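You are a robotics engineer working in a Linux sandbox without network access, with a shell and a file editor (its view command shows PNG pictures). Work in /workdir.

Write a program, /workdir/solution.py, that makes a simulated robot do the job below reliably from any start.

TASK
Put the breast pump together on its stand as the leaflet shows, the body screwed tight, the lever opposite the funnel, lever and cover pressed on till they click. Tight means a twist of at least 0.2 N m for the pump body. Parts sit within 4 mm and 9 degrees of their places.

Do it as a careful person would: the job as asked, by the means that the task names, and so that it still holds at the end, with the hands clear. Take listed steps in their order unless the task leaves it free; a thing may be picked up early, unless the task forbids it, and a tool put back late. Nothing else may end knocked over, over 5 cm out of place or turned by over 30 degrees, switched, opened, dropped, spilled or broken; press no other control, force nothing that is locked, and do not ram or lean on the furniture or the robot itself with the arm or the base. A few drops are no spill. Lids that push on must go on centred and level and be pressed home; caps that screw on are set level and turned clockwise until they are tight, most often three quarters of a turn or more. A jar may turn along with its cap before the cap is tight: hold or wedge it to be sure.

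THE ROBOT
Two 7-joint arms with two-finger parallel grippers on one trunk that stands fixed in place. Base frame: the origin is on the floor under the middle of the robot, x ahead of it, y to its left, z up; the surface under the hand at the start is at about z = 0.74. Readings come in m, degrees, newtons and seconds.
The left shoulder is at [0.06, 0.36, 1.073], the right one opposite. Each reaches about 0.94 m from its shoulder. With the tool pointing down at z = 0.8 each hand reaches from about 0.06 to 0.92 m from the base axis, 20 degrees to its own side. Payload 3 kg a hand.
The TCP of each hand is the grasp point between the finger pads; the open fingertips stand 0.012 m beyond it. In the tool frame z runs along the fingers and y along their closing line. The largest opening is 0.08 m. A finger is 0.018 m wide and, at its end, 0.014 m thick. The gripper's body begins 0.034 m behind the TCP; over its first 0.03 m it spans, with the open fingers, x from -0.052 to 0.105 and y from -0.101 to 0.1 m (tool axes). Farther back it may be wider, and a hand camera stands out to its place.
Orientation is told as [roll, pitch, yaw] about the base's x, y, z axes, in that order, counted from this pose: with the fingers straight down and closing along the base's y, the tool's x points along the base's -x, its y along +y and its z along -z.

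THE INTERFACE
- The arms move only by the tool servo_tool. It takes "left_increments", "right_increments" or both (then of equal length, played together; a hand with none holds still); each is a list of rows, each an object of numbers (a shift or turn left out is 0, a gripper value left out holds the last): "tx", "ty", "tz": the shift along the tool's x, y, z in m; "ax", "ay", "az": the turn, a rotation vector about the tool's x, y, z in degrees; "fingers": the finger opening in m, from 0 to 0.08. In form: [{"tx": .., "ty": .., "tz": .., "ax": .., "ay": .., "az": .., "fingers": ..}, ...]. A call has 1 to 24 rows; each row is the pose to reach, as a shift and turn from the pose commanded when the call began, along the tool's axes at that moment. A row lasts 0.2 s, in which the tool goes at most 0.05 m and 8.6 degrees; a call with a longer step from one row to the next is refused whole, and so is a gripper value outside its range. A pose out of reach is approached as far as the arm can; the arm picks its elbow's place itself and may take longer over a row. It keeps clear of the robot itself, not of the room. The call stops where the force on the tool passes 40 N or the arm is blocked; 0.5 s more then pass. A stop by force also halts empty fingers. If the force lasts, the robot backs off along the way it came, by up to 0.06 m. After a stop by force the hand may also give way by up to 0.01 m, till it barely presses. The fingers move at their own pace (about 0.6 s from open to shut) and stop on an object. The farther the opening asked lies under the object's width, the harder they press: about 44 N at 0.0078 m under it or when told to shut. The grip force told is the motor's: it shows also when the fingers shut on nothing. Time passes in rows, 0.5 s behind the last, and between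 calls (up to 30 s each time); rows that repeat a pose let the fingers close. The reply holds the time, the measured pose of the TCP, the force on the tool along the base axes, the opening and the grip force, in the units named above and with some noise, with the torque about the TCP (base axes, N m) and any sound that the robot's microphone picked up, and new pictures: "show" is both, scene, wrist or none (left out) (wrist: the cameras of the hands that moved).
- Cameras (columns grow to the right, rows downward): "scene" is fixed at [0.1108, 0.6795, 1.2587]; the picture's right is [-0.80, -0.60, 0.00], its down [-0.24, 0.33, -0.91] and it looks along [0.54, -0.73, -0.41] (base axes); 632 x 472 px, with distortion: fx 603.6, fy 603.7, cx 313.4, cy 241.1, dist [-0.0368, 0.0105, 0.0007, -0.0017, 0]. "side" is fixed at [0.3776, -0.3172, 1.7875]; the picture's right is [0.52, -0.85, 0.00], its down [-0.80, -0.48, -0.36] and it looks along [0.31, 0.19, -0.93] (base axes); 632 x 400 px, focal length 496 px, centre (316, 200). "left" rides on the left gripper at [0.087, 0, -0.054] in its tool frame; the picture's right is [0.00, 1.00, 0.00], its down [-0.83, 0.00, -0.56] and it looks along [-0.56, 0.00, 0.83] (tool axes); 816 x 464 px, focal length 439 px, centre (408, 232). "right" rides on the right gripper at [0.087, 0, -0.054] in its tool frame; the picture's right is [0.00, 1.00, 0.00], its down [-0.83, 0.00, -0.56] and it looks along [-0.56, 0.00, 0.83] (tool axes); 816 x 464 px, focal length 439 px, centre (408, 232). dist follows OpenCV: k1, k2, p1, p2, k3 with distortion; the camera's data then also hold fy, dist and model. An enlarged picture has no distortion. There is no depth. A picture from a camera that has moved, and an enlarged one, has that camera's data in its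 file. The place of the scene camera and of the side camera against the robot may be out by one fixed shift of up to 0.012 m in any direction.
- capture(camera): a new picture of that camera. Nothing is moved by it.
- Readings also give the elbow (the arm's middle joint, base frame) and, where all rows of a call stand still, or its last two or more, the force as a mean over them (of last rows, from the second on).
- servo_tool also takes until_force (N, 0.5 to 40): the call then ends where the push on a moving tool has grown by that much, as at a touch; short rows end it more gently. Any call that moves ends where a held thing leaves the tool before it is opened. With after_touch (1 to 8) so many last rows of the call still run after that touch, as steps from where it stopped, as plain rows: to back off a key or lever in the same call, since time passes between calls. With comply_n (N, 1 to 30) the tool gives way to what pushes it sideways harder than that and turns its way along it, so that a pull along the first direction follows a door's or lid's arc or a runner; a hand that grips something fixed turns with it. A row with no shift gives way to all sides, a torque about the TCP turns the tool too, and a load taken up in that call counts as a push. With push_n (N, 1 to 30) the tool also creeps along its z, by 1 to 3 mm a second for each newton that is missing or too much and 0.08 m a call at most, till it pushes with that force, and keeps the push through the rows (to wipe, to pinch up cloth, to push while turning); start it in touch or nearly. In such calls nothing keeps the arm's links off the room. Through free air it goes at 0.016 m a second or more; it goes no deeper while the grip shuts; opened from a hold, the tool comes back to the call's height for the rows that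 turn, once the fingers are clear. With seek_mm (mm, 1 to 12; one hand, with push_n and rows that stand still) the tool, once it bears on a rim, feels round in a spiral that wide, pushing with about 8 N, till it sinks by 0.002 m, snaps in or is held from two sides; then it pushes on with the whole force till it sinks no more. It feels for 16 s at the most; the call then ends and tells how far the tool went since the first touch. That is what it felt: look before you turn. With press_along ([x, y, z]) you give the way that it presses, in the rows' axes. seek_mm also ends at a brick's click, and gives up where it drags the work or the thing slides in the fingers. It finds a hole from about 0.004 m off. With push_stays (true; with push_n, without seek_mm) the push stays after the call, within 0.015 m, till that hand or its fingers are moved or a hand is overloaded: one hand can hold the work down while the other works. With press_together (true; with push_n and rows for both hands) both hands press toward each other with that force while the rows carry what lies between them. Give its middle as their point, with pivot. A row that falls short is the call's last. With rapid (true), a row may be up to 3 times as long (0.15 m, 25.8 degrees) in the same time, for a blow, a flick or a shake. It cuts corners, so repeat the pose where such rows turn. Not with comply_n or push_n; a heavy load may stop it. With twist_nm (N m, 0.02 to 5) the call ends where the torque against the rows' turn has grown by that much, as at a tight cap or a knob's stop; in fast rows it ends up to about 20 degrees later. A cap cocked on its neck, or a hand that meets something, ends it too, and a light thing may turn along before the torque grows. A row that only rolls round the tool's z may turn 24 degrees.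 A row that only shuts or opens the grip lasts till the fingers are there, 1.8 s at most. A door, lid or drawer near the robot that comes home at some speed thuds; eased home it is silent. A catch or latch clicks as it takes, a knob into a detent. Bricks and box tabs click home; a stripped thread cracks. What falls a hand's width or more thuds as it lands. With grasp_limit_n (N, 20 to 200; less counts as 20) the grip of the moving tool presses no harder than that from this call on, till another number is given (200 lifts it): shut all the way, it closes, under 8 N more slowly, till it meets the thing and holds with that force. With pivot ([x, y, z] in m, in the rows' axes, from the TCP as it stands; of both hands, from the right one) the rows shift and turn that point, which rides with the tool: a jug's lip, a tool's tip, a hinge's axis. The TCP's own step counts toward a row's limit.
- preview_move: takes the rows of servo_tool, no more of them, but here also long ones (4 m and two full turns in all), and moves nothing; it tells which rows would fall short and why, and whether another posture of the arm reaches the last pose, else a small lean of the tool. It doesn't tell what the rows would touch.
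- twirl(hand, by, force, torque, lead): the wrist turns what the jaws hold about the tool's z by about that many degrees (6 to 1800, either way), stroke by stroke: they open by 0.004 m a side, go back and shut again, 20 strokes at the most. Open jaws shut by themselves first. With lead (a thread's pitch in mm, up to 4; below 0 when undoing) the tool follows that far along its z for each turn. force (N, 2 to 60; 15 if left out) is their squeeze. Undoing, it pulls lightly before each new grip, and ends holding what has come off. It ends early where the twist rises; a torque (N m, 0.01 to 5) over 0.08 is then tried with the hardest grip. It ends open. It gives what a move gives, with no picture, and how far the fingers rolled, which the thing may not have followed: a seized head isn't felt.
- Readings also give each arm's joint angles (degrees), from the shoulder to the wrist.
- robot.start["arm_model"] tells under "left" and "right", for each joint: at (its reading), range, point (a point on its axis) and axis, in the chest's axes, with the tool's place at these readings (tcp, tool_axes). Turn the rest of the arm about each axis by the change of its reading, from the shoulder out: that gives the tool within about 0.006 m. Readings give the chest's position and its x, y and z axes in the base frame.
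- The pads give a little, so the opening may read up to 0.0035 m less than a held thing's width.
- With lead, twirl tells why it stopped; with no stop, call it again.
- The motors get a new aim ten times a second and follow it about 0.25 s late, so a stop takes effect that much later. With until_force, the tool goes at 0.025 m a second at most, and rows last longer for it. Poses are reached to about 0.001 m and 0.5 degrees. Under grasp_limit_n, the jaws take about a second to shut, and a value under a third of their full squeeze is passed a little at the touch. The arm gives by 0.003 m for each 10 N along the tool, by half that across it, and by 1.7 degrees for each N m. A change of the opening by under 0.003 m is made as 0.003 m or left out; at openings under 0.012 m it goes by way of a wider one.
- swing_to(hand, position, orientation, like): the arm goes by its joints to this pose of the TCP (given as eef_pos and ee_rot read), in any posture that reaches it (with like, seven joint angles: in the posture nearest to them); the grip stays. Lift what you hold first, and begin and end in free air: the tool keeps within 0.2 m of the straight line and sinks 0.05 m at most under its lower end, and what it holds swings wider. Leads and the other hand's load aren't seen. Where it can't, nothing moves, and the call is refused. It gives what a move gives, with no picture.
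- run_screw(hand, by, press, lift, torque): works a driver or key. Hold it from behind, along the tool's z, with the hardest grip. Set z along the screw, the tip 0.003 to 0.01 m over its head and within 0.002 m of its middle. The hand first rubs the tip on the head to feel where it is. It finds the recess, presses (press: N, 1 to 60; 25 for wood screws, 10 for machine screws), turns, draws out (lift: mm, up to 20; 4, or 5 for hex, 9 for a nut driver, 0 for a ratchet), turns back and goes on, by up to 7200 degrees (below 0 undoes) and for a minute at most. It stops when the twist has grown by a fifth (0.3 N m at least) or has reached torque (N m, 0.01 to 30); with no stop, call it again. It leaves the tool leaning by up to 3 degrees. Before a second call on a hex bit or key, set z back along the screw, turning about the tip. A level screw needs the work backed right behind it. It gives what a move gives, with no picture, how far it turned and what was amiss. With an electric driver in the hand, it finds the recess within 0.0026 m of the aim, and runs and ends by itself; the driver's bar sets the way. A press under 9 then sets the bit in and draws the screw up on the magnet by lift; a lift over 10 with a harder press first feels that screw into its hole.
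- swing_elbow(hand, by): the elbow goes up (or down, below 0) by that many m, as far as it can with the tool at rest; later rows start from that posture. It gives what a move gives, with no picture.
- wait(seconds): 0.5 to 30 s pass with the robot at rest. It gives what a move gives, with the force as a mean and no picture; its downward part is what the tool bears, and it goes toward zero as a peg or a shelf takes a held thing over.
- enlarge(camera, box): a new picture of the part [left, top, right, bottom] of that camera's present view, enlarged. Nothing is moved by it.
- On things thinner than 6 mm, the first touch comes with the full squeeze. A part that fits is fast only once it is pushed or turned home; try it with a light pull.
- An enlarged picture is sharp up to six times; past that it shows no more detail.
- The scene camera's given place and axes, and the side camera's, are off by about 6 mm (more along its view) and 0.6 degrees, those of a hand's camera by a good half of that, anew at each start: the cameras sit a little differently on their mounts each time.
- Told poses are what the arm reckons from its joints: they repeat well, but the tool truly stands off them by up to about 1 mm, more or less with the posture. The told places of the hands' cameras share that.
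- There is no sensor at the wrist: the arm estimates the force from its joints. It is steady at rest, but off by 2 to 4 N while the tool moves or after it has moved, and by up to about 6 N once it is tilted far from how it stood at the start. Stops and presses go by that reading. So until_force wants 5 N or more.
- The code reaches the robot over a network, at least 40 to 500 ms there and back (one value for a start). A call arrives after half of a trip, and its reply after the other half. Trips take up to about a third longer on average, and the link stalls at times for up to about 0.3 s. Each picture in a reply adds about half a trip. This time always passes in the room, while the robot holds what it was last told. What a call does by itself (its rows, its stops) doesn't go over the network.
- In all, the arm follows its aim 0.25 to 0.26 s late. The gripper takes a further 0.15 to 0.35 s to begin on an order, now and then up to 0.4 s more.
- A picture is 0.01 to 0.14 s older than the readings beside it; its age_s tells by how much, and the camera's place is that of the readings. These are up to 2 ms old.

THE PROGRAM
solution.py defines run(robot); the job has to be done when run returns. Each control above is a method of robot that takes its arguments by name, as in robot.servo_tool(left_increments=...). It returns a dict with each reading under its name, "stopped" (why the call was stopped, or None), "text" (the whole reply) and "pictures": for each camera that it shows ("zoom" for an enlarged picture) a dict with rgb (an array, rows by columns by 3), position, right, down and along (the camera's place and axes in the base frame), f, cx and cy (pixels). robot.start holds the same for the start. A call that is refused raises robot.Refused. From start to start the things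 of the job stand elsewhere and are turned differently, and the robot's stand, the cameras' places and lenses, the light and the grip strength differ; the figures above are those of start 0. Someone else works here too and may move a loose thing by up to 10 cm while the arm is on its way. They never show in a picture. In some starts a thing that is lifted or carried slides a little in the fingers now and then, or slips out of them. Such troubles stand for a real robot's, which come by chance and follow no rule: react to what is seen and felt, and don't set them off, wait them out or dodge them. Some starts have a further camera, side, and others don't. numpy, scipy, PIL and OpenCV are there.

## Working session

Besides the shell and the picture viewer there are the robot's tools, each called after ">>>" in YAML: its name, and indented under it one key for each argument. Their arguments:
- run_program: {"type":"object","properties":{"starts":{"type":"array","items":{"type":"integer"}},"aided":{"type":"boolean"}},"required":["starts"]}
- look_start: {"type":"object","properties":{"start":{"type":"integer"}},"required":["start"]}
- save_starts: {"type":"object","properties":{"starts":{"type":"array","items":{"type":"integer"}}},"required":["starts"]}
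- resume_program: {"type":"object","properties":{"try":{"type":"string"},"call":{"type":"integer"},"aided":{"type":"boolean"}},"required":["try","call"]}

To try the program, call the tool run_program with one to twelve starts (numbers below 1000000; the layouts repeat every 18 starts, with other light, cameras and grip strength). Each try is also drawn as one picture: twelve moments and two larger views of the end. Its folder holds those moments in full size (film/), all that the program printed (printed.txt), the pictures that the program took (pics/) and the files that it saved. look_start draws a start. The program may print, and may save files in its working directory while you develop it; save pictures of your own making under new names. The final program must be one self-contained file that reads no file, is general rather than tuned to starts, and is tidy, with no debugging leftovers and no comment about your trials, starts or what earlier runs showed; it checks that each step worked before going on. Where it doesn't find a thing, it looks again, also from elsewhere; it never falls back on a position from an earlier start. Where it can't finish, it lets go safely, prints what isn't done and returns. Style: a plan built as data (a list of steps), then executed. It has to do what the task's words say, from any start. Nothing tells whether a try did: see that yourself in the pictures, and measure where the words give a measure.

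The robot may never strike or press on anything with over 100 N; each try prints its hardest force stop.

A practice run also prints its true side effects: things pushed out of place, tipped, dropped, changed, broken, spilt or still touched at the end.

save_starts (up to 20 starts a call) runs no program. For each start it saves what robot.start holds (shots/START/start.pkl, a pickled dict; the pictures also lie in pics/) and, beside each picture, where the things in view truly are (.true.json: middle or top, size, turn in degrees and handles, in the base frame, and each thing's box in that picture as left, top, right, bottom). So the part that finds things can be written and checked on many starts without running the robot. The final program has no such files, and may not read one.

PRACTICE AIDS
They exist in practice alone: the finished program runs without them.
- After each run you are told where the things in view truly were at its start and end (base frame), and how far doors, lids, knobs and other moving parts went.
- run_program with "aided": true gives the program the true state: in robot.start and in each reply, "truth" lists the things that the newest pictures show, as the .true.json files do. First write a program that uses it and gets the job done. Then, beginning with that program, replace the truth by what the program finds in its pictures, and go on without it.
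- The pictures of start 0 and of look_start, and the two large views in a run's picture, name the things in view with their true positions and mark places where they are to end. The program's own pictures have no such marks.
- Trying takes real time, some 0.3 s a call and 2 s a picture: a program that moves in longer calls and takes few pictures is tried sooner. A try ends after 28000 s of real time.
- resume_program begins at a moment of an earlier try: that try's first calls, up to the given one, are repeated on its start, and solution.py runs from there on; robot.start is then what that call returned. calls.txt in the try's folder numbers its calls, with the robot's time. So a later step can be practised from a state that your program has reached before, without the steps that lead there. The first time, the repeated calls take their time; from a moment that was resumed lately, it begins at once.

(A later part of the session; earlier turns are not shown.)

```bash
cd /workdir && wc -l src/*.py && cat src/a_geometry.py src/b_shapes.py
```

```text
  323 src/a_geometry.py
   58 src/b_shapes.py
  179 src/c_fit.py
  130 src/d_find.py
  190 src/e_arm.py
  142 src/f_hand.py
  205 src/g_scene.py
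  142 src/h_fetch.py
  321 src/i_job.py
   25 src/z_plan.py
 1715 total
"""Puts the breast pump together on its stand.

The parts are known by their shapes. Both hand cameras survey the table, and the outlines of the
shapes are fitted to the pictures. Grasps, hand-overs and arm postures are chosen by testing
candidates for reach and clearance. PLAN, at the end of the file, lists the leaflet's steps.
Lengths are in metres, except in the tables of shapes, where they are in millimetres.
"""
import itertools
from dataclasses import dataclass, field
from functools import cache, cached_property

import cv2
import numpy as np
from scipy import ndimage
from scipy.spatial import ConvexHull, cKDTree
from scipy.spatial.transform import Rotation

MM = 1e-3
DEG = np.pi / 180
TABLE = 0.74
X, Y, Z = np.eye(3)


# ------------------------------------------------------------------ frames

def norm(v):
    return np.linalg.norm(v, axis=-1)


def unit(v):
    return v / np.maximum(norm(v), 1e-12)[..., None]


def frame(position=(0, 0, 0), rotation=np.eye(3)):
    pose = np.eye(4)
    pose[:3, :3], pose[:3, 3] = rotation, position
    return pose


def turn(axis, degrees, about=(0, 0, 0)):
    rotation = Rotation.from_rotvec(np.asarray(axis, float) * degrees * DEG).as_matrix()
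    return frame(about - rotation @ about, rotation)


def twist(six, about=(0, 0, 0)):
    """A shift and a rotation vector (radians) about a point, as a frame."""
    return frame(six[:3]) @ turn(six[3:], 1 / DEG, about)


def inv(pose):
    return np.linalg.inv(pose)


def carry(pose, points):
    """Points moved by one pose, or by each of a stack of poses."""
    return points @ np.swapaxes(pose[..., :3, :3], -1, -2) + pose[..., None, :3, 3]


def spot(pose, point):
    return pose[..., :3, :3] @ point + pose[..., :3, 3]


def angle(a, b):
    return np.degrees(np.arccos(np.clip((unit(a) * unit(b)).sum(-1), -1, 1)))


def turn_onto(a, b, about=(0, 0, 0)):
    """The least turn that takes direction a to direction b."""
    axis = np.cross(a, b)
    if norm(axis) < 1e-9:
        axis = np.cross(a, X if abs(a[0]) < 0.9 else Y)
    return turn(unit(axis), angle(a, b), about)


def difference(start, end):
    """Shift and rotation vector (degrees) from one pose to another, in the first one's axes."""
    step = inv(start) @ end
    return step[:3, 3], Rotation.from_matrix(step[:3, :3]).as_rotvec(degrees=True)


def bearing(direction):
    return np.degrees(np.arctan2(direction[..., 1], direction[..., 0]))


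def wrap(degrees):
    return (degrees + 180) % 360 - 180


def fractions(length, step):
    count = max(1, int(round(length / step)))
    return (np.arange(count) + 0.5) / count


# ------------------------------------------------------------------ solids

class Lathe:
    """A profile of (radius, height) pairs, counter-clockwise, swept round the z axis."""

    def __init__(self, profile, place=np.eye(4), rings=True):
        self.profile = np.array(profile, float) * MM
        self.place, self.back, self.rings = place, inv(place), rings
        self.side = np.roll(self.profile, -1, 0) - self.profile
        self.normal = unit(self.side[:, ::-1] * [1, -1])

    def distance(self, points):
        local = carry(self.back, points)
        r = np.hypot(local[..., 0], local[..., 1])[..., None] - self.profile[:, 0] + 1e-9
        z = local[..., 2, None] - self.profile[:, 1]
        dr, dz = self.side.T
        along = np.clip((r * dr + z * dz) / (dr * dr + dz * dz), 0, 1)
        crossed = ((z >= 0) != (z >= dz)) & ((r * dz - z * dr) * dz < 0)
        return np.hypot(r - along * dr, z - along * dz).min(-1) * (1 - 2 * (crossed.sum(-1) % 2))

    def surface(self, step):
        rings = []
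        for start, side in zip(self.profile, self.side):
            for share in np.arange(0, 1, 1 / np.ceil(norm(side) / step)):
                r, z = start + share * side
                if r > 0:
                    a = 2 * np.pi * fractions(max(2 * np.pi * r, 8 * step), step)
                    rings.append(np.c_[r * np.cos(a), r * np.sin(a), np.full(len(a), z)])
        return carry(self.place, np.vstack(rings))

    def chunks(self):
        """Sets of points whose convex hulls make up the solid."""
        a = 2 * np.pi * fractions(20, 1)
        rings = [carry(self.place, np.c_[r * np.cos(a), r * np.sin(a), np.full(len(a), z)]) for r, z in self.profile]
        return [np.vstack([rings[k - 1], rings[k]]) for k in range(len(rings)) if self.side[k - 1, 1] > 0]

    def outline(self, eye, step, clear):
        """Points on the edges that face the eye, their tangents and their outward directions."""
        eye = spot(self.back, eye)
        found = [np.zeros((0, 9))]
        for k, (r, z) in enumerate(self.profile):
            before, after = self.normal[k - 1], self.normal[k]
            if r > 0 and self.rings:
                a = 2 * np.pi * fractions(2 * np.pi * r, step)
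                out = np.c_[np.cos(a), np.sin(a), 0 * a]
                faces = [n[0] * (out @ eye - r) + n[1] * (eye[2] - z) > 0 for n in (before, after)]
                convex = before[0] * after[1] - before[1] * after[0] > 0
                sharp = before @ after < 0.6
                seen = convex & ((faces[0] != faces[1]) | (sharp & (faces[0] | clear)))
                lift = unit(before + after)
                found.append(np.c_[r * out + z * Z, np.cross(Z, out), lift[0] * out + lift[1] * Z][seen])
            if after[0] > 0.2:
                cosine = (r - after[1] * (eye[2] - z) / after[0]) / max(np.hypot(*eye[:2]), 1e-9)
                line = (r, z) + fractions(norm(self.side[k]), step)[:, None] * self.side[k]
                for sign in (-1, 1) if abs(cosine) < 0.98 else ():
                    a = np.arctan2(eye[1], eye[0]) + sign * np.arccos(cosine)
                    plane = np.array([[np.cos(a), np.sin(a), 0], Z])
                    found.append(np.c_[line @ plane, np.tile(np.r_[self.side[k] @ plane, after @ plane], (len(line), 1))])
        found = np.vstack(found)
        axes = self.place[:3, :3].T
        return np.c_[carry(self.place, found[:, :3]), unit(found[:, 3:6] @ axes), unit(found[:, 6:] @ axes)]

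    def hides(self, points, eye):
        p = carry(self.back, points)
        d = spot(self.back, eye) - p
        nr, nz = self.normal.T
        rest, slope = (self.normal * self.profile).sum(1) - nz * p[:, 2:], nz * d[:, 2:]
        dd, pd, pp = ((u[:, :2] * v[:, :2]).sum(1)[:, None] for u, v in ((d, d), (p, d), (p, p)))
        a, b, c = nr ** 2 * dd - slope ** 2 + 1e-30, nr ** 2 * pd + rest * slope, nr ** 2 * pp - rest ** 2
        root = np.sqrt(np.maximum(b * b - a * c, 0))
        hidden = np.zeros(len(p), bool)
        for t in (np.clip((-b - root) / a, 0, 1), np.clip((-b + root) / a, 0, 1)):
            r = np.sqrt(np.maximum(pp + t * (2 * pd + t * dd), 0)) - self.profile[:, 0]
            z = p[:, 2:] + t * d[:, 2:] - self.profile[:, 1]
            along = (r * self.side[:, 0] + z * self.side[:, 1]) / (self.side ** 2).sum(1)
            hidden |= ((t > 0) & (np.abs(r * nr + z * nz) < 1e-5) & (along >= 0) & (along <= 1)).any(1)
        return hidden


class Hull:
    """The convex hull of some corners."""

    def __init__(self, corners):
        self.corners = np.array(corners, float) * MM
        hull = ConvexHull(self.corners)
        self.triangles = self.corners[hull.simplices]
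        self.planes = np.unique(hull.equations.round(7), axis=0)
        self.edges = []
        for i, neighbours in enumerate(hull.neighbors):
            for k, j in enumerate(neighbours):
                normals = hull.equations[[i, j], :3]
                if i < j and normals[0] @ normals[1] < 0.999:
                    self.edges.append((self.corners[np.delete(hull.simplices[i], k)], normals))

    def distance(self, points):
        return (points @ self.planes[:, :3].T + self.planes[:, 3]).max(-1)

    def surface(self, step):
        points = []
        for a, b, c in self.triangles:
            count = int(max(norm(a - b), norm(b - c), norm(c - a)) / step) + 1
            i, j = np.triu_indices(count + 1)
            points.append(a + np.outer(i / count, b - a) + np.outer(1 - j / count, c - a))
        points = np.vstack([self.corners] + points)
        return points[np.unique((points / step).round(), axis=0, return_index=True)[1]]

    def chunks(self):
        return [self.corners]

    def outline(self, eye, step, clear):
        found = [np.zeros((0, 9))]
        for (a, b), normals in self.edges:
            if clear or (normals @ (eye - a) > 0).any():
                line = a + np.outer(fractions(norm(b - a), step), b - a)
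                found.append(np.c_[line, np.tile(np.r_[unit(b - a), unit(normals.sum(0))], (len(line), 1))])
        return np.vstack(found)

    def hides(self, points, eye):
        start = points @ self.planes[:, :3].T + self.planes[:, 3]
        change = self.planes[:, :3] @ eye + self.planes[:, 3] - start
        t = -start / np.where(change == 0, 1e-12, change)
        return np.where(change < 0, t, 0).max(1, initial=0) < np.where(change >= 0, t, 1).min(1, initial=1)


def box(x, y, z):
    return list(itertools.product(x, y, z))


def band(line, thickness, width):
    """An oval rod along a line of (x, z) points."""
    line = np.array([(x, 0, z) for x, z in line], float)
    oval = np.diag([1, width / thickness, 1, 1])
    return [Lathe([(0, 0), (thickness / 2, 0), (thickness / 2, norm(b - a)), (0, norm(b - a))],
                  frame(a * MM) @ turn_onto(Z, b - a) @ oval, rings=False) for a, b in zip(line, line[1:])]


@dataclass(eq=False)
class Shape:
    pieces: list
    colour: str = ""
    round: bool = True
    clear: bool = False
    step: float = 2 * MM
    soft: bool = False

    def distance(self, points):
        return np.min([piece.distance(points) for piece in self.pieces], axis=0)

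    def hides(self, points, eye):
        ray, offset = unit(eye - points), self.centre - points
        closest = np.maximum((offset * ray).sum(1), 0)[:, None] * ray
        near = np.flatnonzero(norm(offset - closest) < self.radius)
        hidden = np.zeros(len(points), bool)
        for piece in self.pieces if len(near) else ():
            hidden[near] |= piece.hides(points[near], eye)
        return hidden

    def outline(self, eye, spacing=1):
        found = np.vstack([piece.outline(eye, self.step * spacing, self.clear) for piece in self.pieces])
        if not self.clear:
            found = found[~self.hides(found[:, :3] + 0.3 * MM * found[:, 6:], eye)]
        return found[:, :3], found[:, 3:6]

    @cached_property
    def points(self):
        return np.vstack([piece.surface(2 * self.step) for piece in self.pieces])

    @cached_property
    def grid(self):
        cell = self.step * 0.7
        low, high = self.points.min(0) - 20 * cell, self.points.max(0) + 20 * cell
        nodes = np.stack(np.meshgrid(*(np.arange(a, b, cell) for a, b in zip(low, high)), indexing="ij"), axis=-1)
        return low, cell, np.array([self.distance(layer) for layer in nodes], np.float32)

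    def field(self, points):
        """The distance, read from a table; it levels off far from the shape."""
        low, cell, distances = self.grid
        return ndimage.map_coordinates(distances, ((points - low) / cell).T, order=1, cval=19 * cell)

    @cached_property
    def chunks(self):
        return [chunk for piece in self.pieces for chunk in piece.chunks()]

    @cached_property
    def centre(self):
        return (self.points.min(0) + self.points.max(0)) / 2

    @cached_property
    def radius(self):
        return norm(self.points - self.centre).max() + MM

    @cached_property
    def rests(self):
        """Poses in which the shape can lie on a plane through the origin, the upright one first."""
        points = np.vstack([piece.surface(self.step / 2) for piece in self.pieces])
        corners = points[ConvexHull(points).vertices] - points.mean(0)
        downs = np.array([spot(turn(Z, 360 * share) @ turn(Y, slope), -Z) for slope in range(0, 181, 3)
                          for share in fractions(0 if self.round else 120 * np.sin(slope * DEG), 1)])
        heights = (downs @ corners.T).max(1)
        rests = []
        for k, near in enumerate(cKDTree(downs).query_ball_point(downs, 0.13 if self.round else 0.4)):
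            if near[np.argmin(heights[near])] == k:
                pose = turn_onto(downs[k], -Z)
                rests.append(frame(-np.r_[spot(pose, self.centre)[:2], carry(pose, points)[:, 2].min()]) @ pose)
        return rests


@dataclass(eq=False)
class Thing:
    """A shape in its place. `squash` is how a grip deforms it, in its own axes."""
    shape: Shape
    pose: np.ndarray
    squash: np.ndarray = field(default_factory=lambda: np.eye(4))

    @property
    def centre(self):
        return spot(self.pose, self.shape.centre)

    @property
    def points(self):
        return carry(self.pose, self.shape.points)

    def distance(self, points):
        return self.shape.distance(carry(inv(self.pose), points))

    def hides(self, points, eye):
        back = inv(self.pose)
        return self.shape.hides(carry(back, points), spot(back, eye))


# ------------------------------------------------------------------ the parts

PORT = frame(np.array([52, 0, 69.2]) * MM) @ turn(Y, 45)
HANDLE = [(-23.2, 15.9), (-37, 15.1), (-48.8, 7), (-57, -9.6), (-61, -33.6), (-60.5, -55), (-63.7, -72)]

SHAPES = {
    "leaflet": Shape([Hull(box((-96, -92), (-210, 210), (3,)) + box((64, 68), (-210, 210), (265,))),
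                      Hull(box((-94, 96), (-210, 210), (0, 2)))], "white", round=False, step=6 * MM),
    "block": Shape([Hull(box((-28, 28), (-90, 90), (0, 22)))], "wood", round=False, step=3 * MM),
    "post": Shape([Hull(box((-34, 34), (-38, 38), (0, 8))), Lathe([(0, 8), (21, 8), (21, 92), (19.5, 94), (0, 94)])],
                  "wood", round=False, step=2.5 * MM),
    "stand": Shape([Lathe([(0, 0), (57.8, 0), (57.9, 6.5), (32, 10), (32, 44.6), (30.8, 46), (29.5, 46), (27.1, 42.5),
                           (27.1, 12), (0, 12)])], "purple", step=3 * MM),
    "bottle": Shape([Lathe([(0, 0), (23.5, 0), (26.5, 3.3), (26.5, 68.5), (25.2, 71.5), (18.5, 80), (18.5, 94), (16, 94),
                            (16, 80), (0, 80)])], "white", soft=True),
    "valve": Shape([Lathe([(0, 0), (13.7, 0), (15.2, 2), (15.2, 12), (18, 12), (18, 14), (8, 14), (8, 23.5), (5.9, 24),
                           (5.9, 3), (0, 3)])], "yellow", step=1.5 * MM),
    "body": Shape([Lathe([(20, 0), (23.4, 0), (23.4, 16.7), (22, 18), (13, 18), (13, 58), (25, 58), (25, 70), (22, 70),
                          (22, 80), (18.9, 80), (18.9, 62), (9, 62), (9, 16), (20, 16)]),
                   Lathe([(0, -56.5), (12.5, -56.5), (12.5, -20), (13.4, -20), (13.4, 0), (11.7, 0), (10.1, -2.5),
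                          (10.1, -20), (0, -20)], PORT)], "white", round=False),
    "diaphragm": Shape([Lathe([(0, 0), (16.3, 0), (18.2, 2.5), (18.2, 16), (21.5, 16), (21.5, 23), (20.5, 24),
                               (16.4, 24), (14, 19.7), (14, 4.3), (0, 4.3)])], "green", soft=True),
    "stem": Shape([Lathe([(0, 0), (13.3, 0), (13.3, 3), (6, 3), (6, 41.2), (3.7, 45.7), (0, 45.7)])],
                  "yellow", step=1.5 * MM),
    "lever": Shape([Lathe([(23.4, 0), (25.5, 0), (25.5, 21.3), (24, 22.8), (6.8, 22.8), (6.8, 19), (22.3, 19), (22.3, 2)])]
                   + band(HANDLE, 8.2, 16), "purple", round=False),
    "funnel": Shape([Lathe([(7.4, 0), (8.5, 0), (9.8, 2), (9.8, 18), (12.5, 18), (12.5, 29), (27.9, 51), (29.9, 51),
                            (29.9, 53), (27.9, 53), (27.9, 59), (26, 59), (26, 53), (7.4, 29)])], "white", clear=True),
    "cushion": Shape([Lathe([(4.5, 0), (5.9, 0), (6.8, 1.6), (6.8, 14), (24.4, 37.4), (24.4, 44), (22, 44), (22, 40),
                             (4.5, 17)])], "pink", soft=True),
    "cover": Shape([Lathe([(28.5, 0), (31, 0), (31, 9), (30, 10), (9, 10), (9, 22), (7.5, 24), (0, 24), (0, 7),
                           (28.5, 7)])], "white"),
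}
FIXTURES = ("leaflet", "block", "post")
PERCHES = {"lever": [frame((21 * MM, 0, 75 * MM))]}

# The gripper in the tool's axes. A finger is drawn with its pad at y = 0.
PAD = Shape([Hull(box((-8.4, 8.4), (0, 9.5), (-5.2, 9.7)) + box((-6.1, 6.1), (0, 9.5), (12,)))], step=0.7 * MM)
FINGER = Shape([Hull(box((-9, 9), (0, 14.5), (-5.5, 10)) + box((-7, 7), (0, 14.5), (12,))),
                Hull(box((-9, 9), (8.5, 16), (-5.5,)) + box((-10.5, 10.5), (12, 26), (-21, -36)))])
PALM = Shape([Hull(box((-18, 18), (-101, 101), (-34,)) + box((-27, 27), (-104, 104), (-80, -102))),
              Hull(box((-53, -27), (-22, 22), (-84, -44))),
              Hull(box((72,), (-14, 14), (-62,)) + box((94,), (-14, 14), (-46,)) + box((108,), (-14, 14), (-67,))
                   + box((87,), (-14, 14), (-83,))),
              Hull(box((82,), (-7, 7), (-76, -64)) + box((25,), (-7, 7), (-102, -90))),
              Lathe([(0, -150), (46, -150), (46, -100), (33, -92), (0, -92)]),
              Hull(box((-25, 25), (-90, 90), (-135, -102)))], step=4 * MM)


def fingers(tool, width, shape=FINGER):
    return [Thing(shape, tool @ turn(Z, side) @ frame(Y * width / 2)) for side in (0, 180)]


def gripper(tool, width):
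    return fingers(tool, width) + [Thing(PALM, tool)]
```

```bash
cd /workdir && cat src/e_arm.py src/f_hand.py
```

```text
# ------------------------------------------------------------------ reach and clearance

FINGERS_DOWN = np.diag([-1.0, 1.0, -1.0])
EASY = np.array([0, 0, 0, 110, 0, 55, -45.0])
FUSS = np.array([1 / 150, 0, 1 / 45, 1 / 150, 1 / 90, 1 / 90, 1 / 220])


def tool_pose(position, angles=(0, 0, 0)):
    return frame(position, Rotation.from_euler("xyz", angles, degrees=True).as_matrix() @ FINGERS_DOWN)


def tool_angles(pose):
    return Rotation.from_matrix(pose[:3, :3] @ FINGERS_DOWN).as_euler("xyz", degrees=True)


def backed(tools, distance):
    return tools @ frame(-distance * Z)


class Arm:
    """The arm's kinematics, for stacks of postures in degrees."""
    RADII = np.array([70] * 3 + [65] * 4 + [58] * 3 + [52] * 2) * MM

    def __init__(self, model, chest):
        self.at = np.array(model["at"], float)
        self.low, self.high = np.array(model["range"], float).T + [[6], [-6]]
        self.low[3] = max(self.low[3], 40)
        self.points, self.axes = carry(chest, np.array(model["point"])), unit(np.array(model["axis"]) @ chest[:3, :3].T)
        self.tool = chest @ frame(model["tcp"], Rotation.from_matrix(np.transpose(model["tool_axes"])).as_matrix())
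        self.roll = np.sign(self.axes[6] @ self.tool[:3, 2])

    def chain(self, joints):
        pose = np.tile(np.eye(4), (len(joints), 1, 1))
        points, axes = [], []
        for point, axis, change in zip(self.points, self.axes, (joints - self.at).T * DEG):
            points.append(spot(pose, point))
            axes.append(pose[:, :3, :3] @ axis)
            spin = np.zeros((4, 4))
            spin[:3] = np.c_[np.cross(np.eye(3), axis), np.cross(point, axis)]
            pose = pose @ (np.eye(4) + np.multiply.outer(np.sin(change), spin)
                           + np.multiply.outer(1 - np.cos(change), spin @ spin))
        return np.stack(points, 1), np.stack(axes, 1), pose @ self.tool

    def tools(self, joints):
        return self.chain(joints)[2]

    def roll_room(self, joints, way):
        """How many degrees the wrist can still roll: way is 1 for clockwise, as seen along the tool, or -1."""
        return self.high[6] - joints[..., 6] if way * self.roll > 0 else joints[..., 6] - self.low[6]

    def spheres(self, joints):
        points, axes, tools = self.chain(joints)
        shoulder, bend, elbow, wrist = (points[:, k] for k in (0, 2, 3, 5))
        forearm = axes[:, 4] * ((elbow - wrist) * axes[:, 4]).sum(1, keepdims=True)
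        return np.stack([(shoulder + bend) / 2, bend, elbow] + [wrist + share * forearm for share in (0.8, 0.6, 0.4, 0.2)]
                        + [wrist + side * axes[:, 5] for side in (-0.05, 0, 0.05)]
                        + [spot(tools, -back * Z) for back in (0.16, 0.215)], 1)

    def solve(self, tools, near=None):
        """Postures that reach the poses, and their awkwardness: infinite for a pose out of reach."""
        joints = np.array(np.broadcast_to(EASY if near is None else near, (len(tools), 7)), float)
        if not len(tools):
            return joints, np.zeros(0)
        if near is None:
            joints[:, 0] = bearing(spot(tools, -0.2 * Z) - self.points[0]) * np.sign(self.axes[0, 2])
        for lap in range(45 if near is None else 12):
            points, axes, now = self.chain(joints)
            swing = Rotation.from_matrix(tools[:, :3, :3] @ np.swapaxes(now[:, :3, :3], 1, 2)).as_rotvec()
            miss = np.c_[(tools - now)[:, :3, 3] / 0.3, swing]
            slopes = np.concatenate([np.cross(axes, now[:, None, :3, 3] - points) / 0.3, axes], axis=2)
            wish = (EASY - joints) * FUSS ** 2 * 1200 * DEG * (near is None and lap < 38)
            wish[:, 6] = 0
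            rest = miss - np.einsum("nji,nj->ni", slopes, wish)
            pull = np.linalg.solve(np.swapaxes(slopes, 1, 2) @ slopes + 0.003 * np.eye(6), rest[..., None])
            step = (wish + (slopes @ pull)[..., 0]) / DEG
            step *= np.minimum(1, 20 / (np.abs(step).max(1, keepdims=True) + 1e-9))
            if near is None and lap < 3:
                step = np.outer((swing * axes[:, 6]).sum(1) / DEG, np.eye(7)[6])
            joints[:, :6] = np.clip(joints + step, self.low, self.high)[:, :6]
            joints[:, 6] += step[:, 6]
            if near is None:
                joints[:, 6] = EASY[6] + wrap(joints[:, 6] - EASY[6])
        spare = np.minimum(joints - self.low, self.high - joints)
        cost = (((joints - EASY) * FUSS) ** 2).sum(1) + 2 * np.exp(-np.abs(spare) / 10).sum(1)
        return joints, np.where((norm(miss) < 0.004) & (spare[:, 6] >= 0), cost, np.inf)


def finger_room(tools, widths, cloud):
    """The least distances from the fingers, and from the rest of the gripper, to a cloud of points."""
    room = np.full((2, len(tools)), 0.05)
    widths = np.broadcast_to(widths, len(tools))
    for k, back in enumerate(inv(tools)):
        local = carry(back, cloud)
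        local = local[(local[:, 2] < 0.03) & (np.abs(local[:, 1]) < 0.15)]
        if len(local):
            room[1, k] = PALM.field(local).min()
            local[:, 1] = np.abs(local[:, 1]) - widths[k] / 2
            room[0, k] = FINGER.field(local).min()
    return room


def table_room(tools, widths):
    """The heights over the table of the fingers, and of the rest of the gripper."""
    up, height = tools[:, 2, :3].copy(), tools[:, 2, 3] - TABLE
    palm = (up @ np.vstack(PALM.chunks).T).min(1)
    up[:, 1] = -np.abs(up[:, 1])
    return height + [(up @ np.vstack(FINGER.chunks).T).min(1) + up[:, 1] * widths / 2, palm]


def thinned(points, spacing):
    return points[np.unique((points / spacing).round() @ (1, 1e4, 1e8), return_index=True)[1]]


# ------------------------------------------------------------------ ways to hold the parts

AROUND = np.arange(0, 360, 15)
ANY_PITCH = np.arange(-165, 181, 15)


@dataclass
class Band:
    """A girdle by which a part can be held, in mm. Up to `seat` degrees of pitch it serves to fit the part."""
    height: float
    width: float
    seat: float = -1
    cost: float = 0
    depths: tuple = (3.5, 7)
    place: np.ndarray = field(default_factory=lambda: np.eye(4))
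    play: float = 1.5
    pitches: tuple = tuple(ANY_PITCH)


def on_handle(x, z, lean, cost=0):
    place = frame(np.array([x, 0, z]) * MM) @ turn(Y, lean)
    return Band(0, 8.2, cost=cost, depths=(5, 8), place=place, play=2.5, pitches=ANY_PITCH[np.abs(np.abs(ANY_PITCH) - 90) <= 30])


BANDS = {
    "stand": [Band(35, 64, seat=45)],
    "bottle": [Band(88.5, 37, seat=30), Band(59, 53, seat=60, cost=0.5), Band(40, 53), Band(15, 53, cost=0.3)],
    "valve": [Band(20, 16, seat=30, depths=(7, 8.5)), Band(13, 36, cost=0.5), Band(5, 30.4, cost=0.3)],
    "body": [Band(66, 50, seat=0), Band(64, 50, cost=0.2), Band(8.5, 46.8), Band(35, 26, cost=0.2),
             Band(-10, 26.8, cost=0.6, place=PORT)],
    "diaphragm": [Band(20.5, 43, seat=15, depths=(8.5,)), Band(20, 43), Band(7, 36.4, cost=0.3)],
    "stem": [Band(34, 12, seat=45), Band(20, 12, cost=0.2), Band(1.5, 26.6, cost=1)],
    "lever": [Band(11, 51, seat=0), on_handle(-59.5, -25, 9), on_handle(-61, -40, 0), on_handle(-60.5, -52, 0),
              on_handle(-62, -63, 11, 0.3), on_handle(-62, -63, 23, 1), on_handle(-53, -1, 26, 0.5),
              on_handle(-43, 11, 55, 0.5), on_handle(-61, -40, -12, 1)],
    "funnel": [Band(56.5, 55.8, seat=0, depths=(8.5,)), Band(52, 59.8, cost=1.2), Band(20, 25), Band(9, 19.6, cost=0.3)],
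    "cushion": [Band(41, 48.8, seat=15, depths=(8.5,)), Band(41, 48.8, cost=0.5), Band(7, 13.6, cost=0.3)],
    "cover": [Band(17, 18, seat=15, depths=(5.5, 7.5)), Band(5, 62, cost=0.5)],
}


@dataclass
class Grasps:
    """Tool poses in a part's axes. They come in runs that differ only by the turn round the band."""
    poses: np.ndarray
    widths: np.ndarray
    costs: np.ndarray
    seating: np.ndarray


def grip_pose(height, around, pitch, depth):
    return backed(frame(height * MM * Z) @ turn(Z, around) @ turn(Y, 180 + pitch), depth * MM)


def opened(width):
    return np.minimum(width + 14 * MM, 0.08)


@cache
def grasps_of(name):
    shape, spins = SHAPES[name], np.array([turn(Z, around) for around in AROUND])
    runs = []
    for band_ in BANDS[name]:
        for pitch, depth in itertools.product(band_.pitches, band_.depths):
            poses = band_.place @ spins @ grip_pose(band_.height, 0, pitch, depth)
            tried, width = poses[:1] if shape.round else poses, band_.width * MM
            fits = finger_room(tried, width + 2 * band_.play * MM, shape.points)[0] > 0
            for back in (0, 0.012, 0.03):
                room = finger_room(backed(tried[fits], back), opened(width), shape.points)
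                fits[fits] = (room[0] > 0) & (room[1] > 4 * MM)
            cost = np.where(fits, band_.cost + 0.1 * (depth - band_.depths[0]), np.inf) + 0 * AROUND
            seating = (pitch / 20) ** 2 if abs(pitch) <= band_.seat else np.inf
            if fits.any():
                runs.append((poses, width + 0 * AROUND, cost, seating + 0 * AROUND))
    return Grasps(*(np.concatenate(column) for column in zip(*runs)))


# ------------------------------------------------------------------ the hands

class Setback(Exception):
    """Something didn't go as planned. The step is tried again after a fresh look."""


def straight(start, end, stride):
    shift, spin = difference(start, end)
    count = int(max(norm(shift) / stride, norm(spin) / min(8, 600 * stride))) + 1
    return [start @ twist(np.r_[shift, spin * DEG] * (k + 1) / count) for k in range(count)]


def between(start, end, step):
    return np.linspace(start, end, int(np.abs(end - start).max() / step) + 2)[1:]


def close_to(pose, other, millimetres, degrees):
    shift, spin = difference(pose, other)
    return norm(shift) < millimetres * MM and norm(spin) < degrees


class Hand:
    """An arm with its gripper and its camera. `aim` is the pose last commanded, `tool` the one read."""

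    def __init__(self, call, name, start):
        self.call, self.name, self.side = call, name, 1 if name == "left" else -1
        self.arm = Arm(start["arm_model"][name], frame(start["chest position"], np.transpose(start["chest axes"])))
        self.camera, self.other, self.load, self.hold, self.busy = Camera(), None, None, None, False
        self.read(start)
        self.aim = self.tool
        self.finder = View(start["pictures"][name], self.camera)
        self.eye = inv(self.tool) @ self.finder.told

    def read(self, reply):
        position, angles, self.joints, self.width, self.force, self.torque = (
            np.array(reply[f"{self.name}_{key}"], float)
            for key in ("eef_pos", "ee_rot", "joint angles", "grip_width", "contact_force", "ft_torque"))
        self.force = np.array(reply.get(f"{self.name}_mean force", self.force), float)
        self.tool = tool_pose(position, angles)
        if self.load:
            self.load.pose = self.tool @ self.hold

    def take_on(self, thing, girth=None):
        """Notes how a thing lies in the fingers. Given its width when free, also how far they squash it."""
        self.load, self.hold = thing, inv(self.tool) @ thing.pose
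        if girth and thing.shape.soft:
            thing.squash = inv(self.hold) @ np.diag([1, min((self.width + 0.5 * MM) / girth, 1), 1, 1]) @ self.hold

    def forget(self):
        if self.load:
            self.load.squash = np.eye(4)
        self.load = None

    def servo(self, poses, opening=None, **options):
        """Runs through the poses, a row each. Returns why the arm stopped early, or None."""
        for first in range(0, len(poses), 20):
            batch = poses[first:first + 20]
            rows = [dict(zip(("tx", "ty", "tz", "ax", "ay", "az"), np.concatenate(difference(self.aim, pose)).tolist()))
                    for pose in batch]
            if opening is not None:
                rows[0]["fingers"] = float(opening)
            stopped = self.call("servo_tool", **{f"{self.name}_increments": rows}, **options)["stopped"]
            self.aim = self.tool if stopped else batch[-1]
            if stopped:
                return stopped
        return None

    def slide(self, goal, stride=0.03, **options):
        return self.servo(straight(self.aim, goal, stride), **options)

    def move(self, goal, stride=0.03, **options):
        """Goes straight to a pose in free air."""
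        for _ in range(3):
            stopped = self.slide(goal, stride, **options)
            if stopped:
                raise Setback(f"the {self.name} arm was stopped: {stopped}")
            if close_to(self.tool, goal, 2, 1):
                return
            self.servo([self.aim])
            if close_to(self.tool, goal, 2, 1):
                return
            self.aim = self.tool
        if not close_to(self.tool, goal, 5, 2.5):
            raise Setback(f"the {self.name} arm fell short")

    def go(self, joints):
        """Goes to a posture. Rows let the elbow wander when the tool turns far, so such ways are swung."""
        tools = self.arm.tools(between(self.joints, joints, 1.5))
        if not close_to(self.tool, tools[-1], 500, 20) or abs(joints[2] - self.joints[2]) > 15:
            stopped = self.call("swing_to", hand=self.name, position=tools[-1, :3, 3].tolist(),
                                orientation=tool_angles(tools[-1]).tolist(), like=joints.tolist())["stopped"]
            self.aim = self.tool if stopped else tools[-1]
            if np.abs(self.joints - joints).max() > 5:  # dev
                log("swung", self.joints, joints)
        else:
            rows = [self.aim]
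            for tool, following in zip(tools, [*tools[1:], None]):
                if following is None or not close_to(rows[-1], following, 39, 7.9):
                    rows += straight(rows[-1], tool, 0.04)
            stopped = self.servo(rows[1:])
        if stopped:
            raise Setback(f"the {self.name} arm was stopped: {stopped}")

    def grip(self, opening=0, force=200):
        self.servo([self.aim], opening, grasp_limit_n=force)

    def open(self, width):
        self.forget()
        self.servo([self.aim], min(width, 0.08))

    def hull(self):
        """Points on the gripper and its load, in the tool's axes."""
        points = [thing.points for thing in gripper(np.eye(4), self.width)]
        if self.load:
            points.append(carry(self.hold, self.load.shape.points))
        return thinned(np.vstack(points), 0.02)

    def cloud(self, joints=None):
        """Points on the whole arm, as it stands or in another posture."""
        joints = np.atleast_2d(self.joints if joints is None else joints)
        ball = unit(np.array([corner for corner in box(*[(-1, 0, 1)] * 3) if any(corner)], float))
        links = self.arm.spheres(joints)[:, :, None] + Arm.RADII[:, None, None] * ball
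        return np.vstack([links.reshape(-1, 3), carry(self.arm.tools(joints), self.hull()).reshape(-1, 3)])

    def as_view(self, picture, play):
        return View(picture, self.camera, fingers(self.tool, self.width) + gripper(self.other.tool, self.other.width), play)

    def look(self):
        return self.as_view(self.call("capture", camera=self.name)["pictures"][self.name], POSTURE)

    def zoom(self, points, border=12 * MM, play=FIXED):
        """An enlarged view of some points."""
        self.finder.told, self.finder.nudge, size = self.tool @ self.eye, np.eye(4), self.finder.size
        pixels, depth = self.finder.project(points)
        spread = border * self.finder.f / np.median(depth)
        low, high = np.clip(pixels.min(0) - spread, 0, size), np.clip(pixels.max(0) + spread, 0, size)
        span = size * np.clip(((high - low) / size).max(), 1 / 6, 1)
        corner = np.clip((low + high - span) / 2, 0, size - span)
        reply = self.call("enlarge", camera=self.name, box=np.r_[corner, corner + span].astype(int).tolist())
        return self.as_view(reply["pictures"]["zoom"], play)
```

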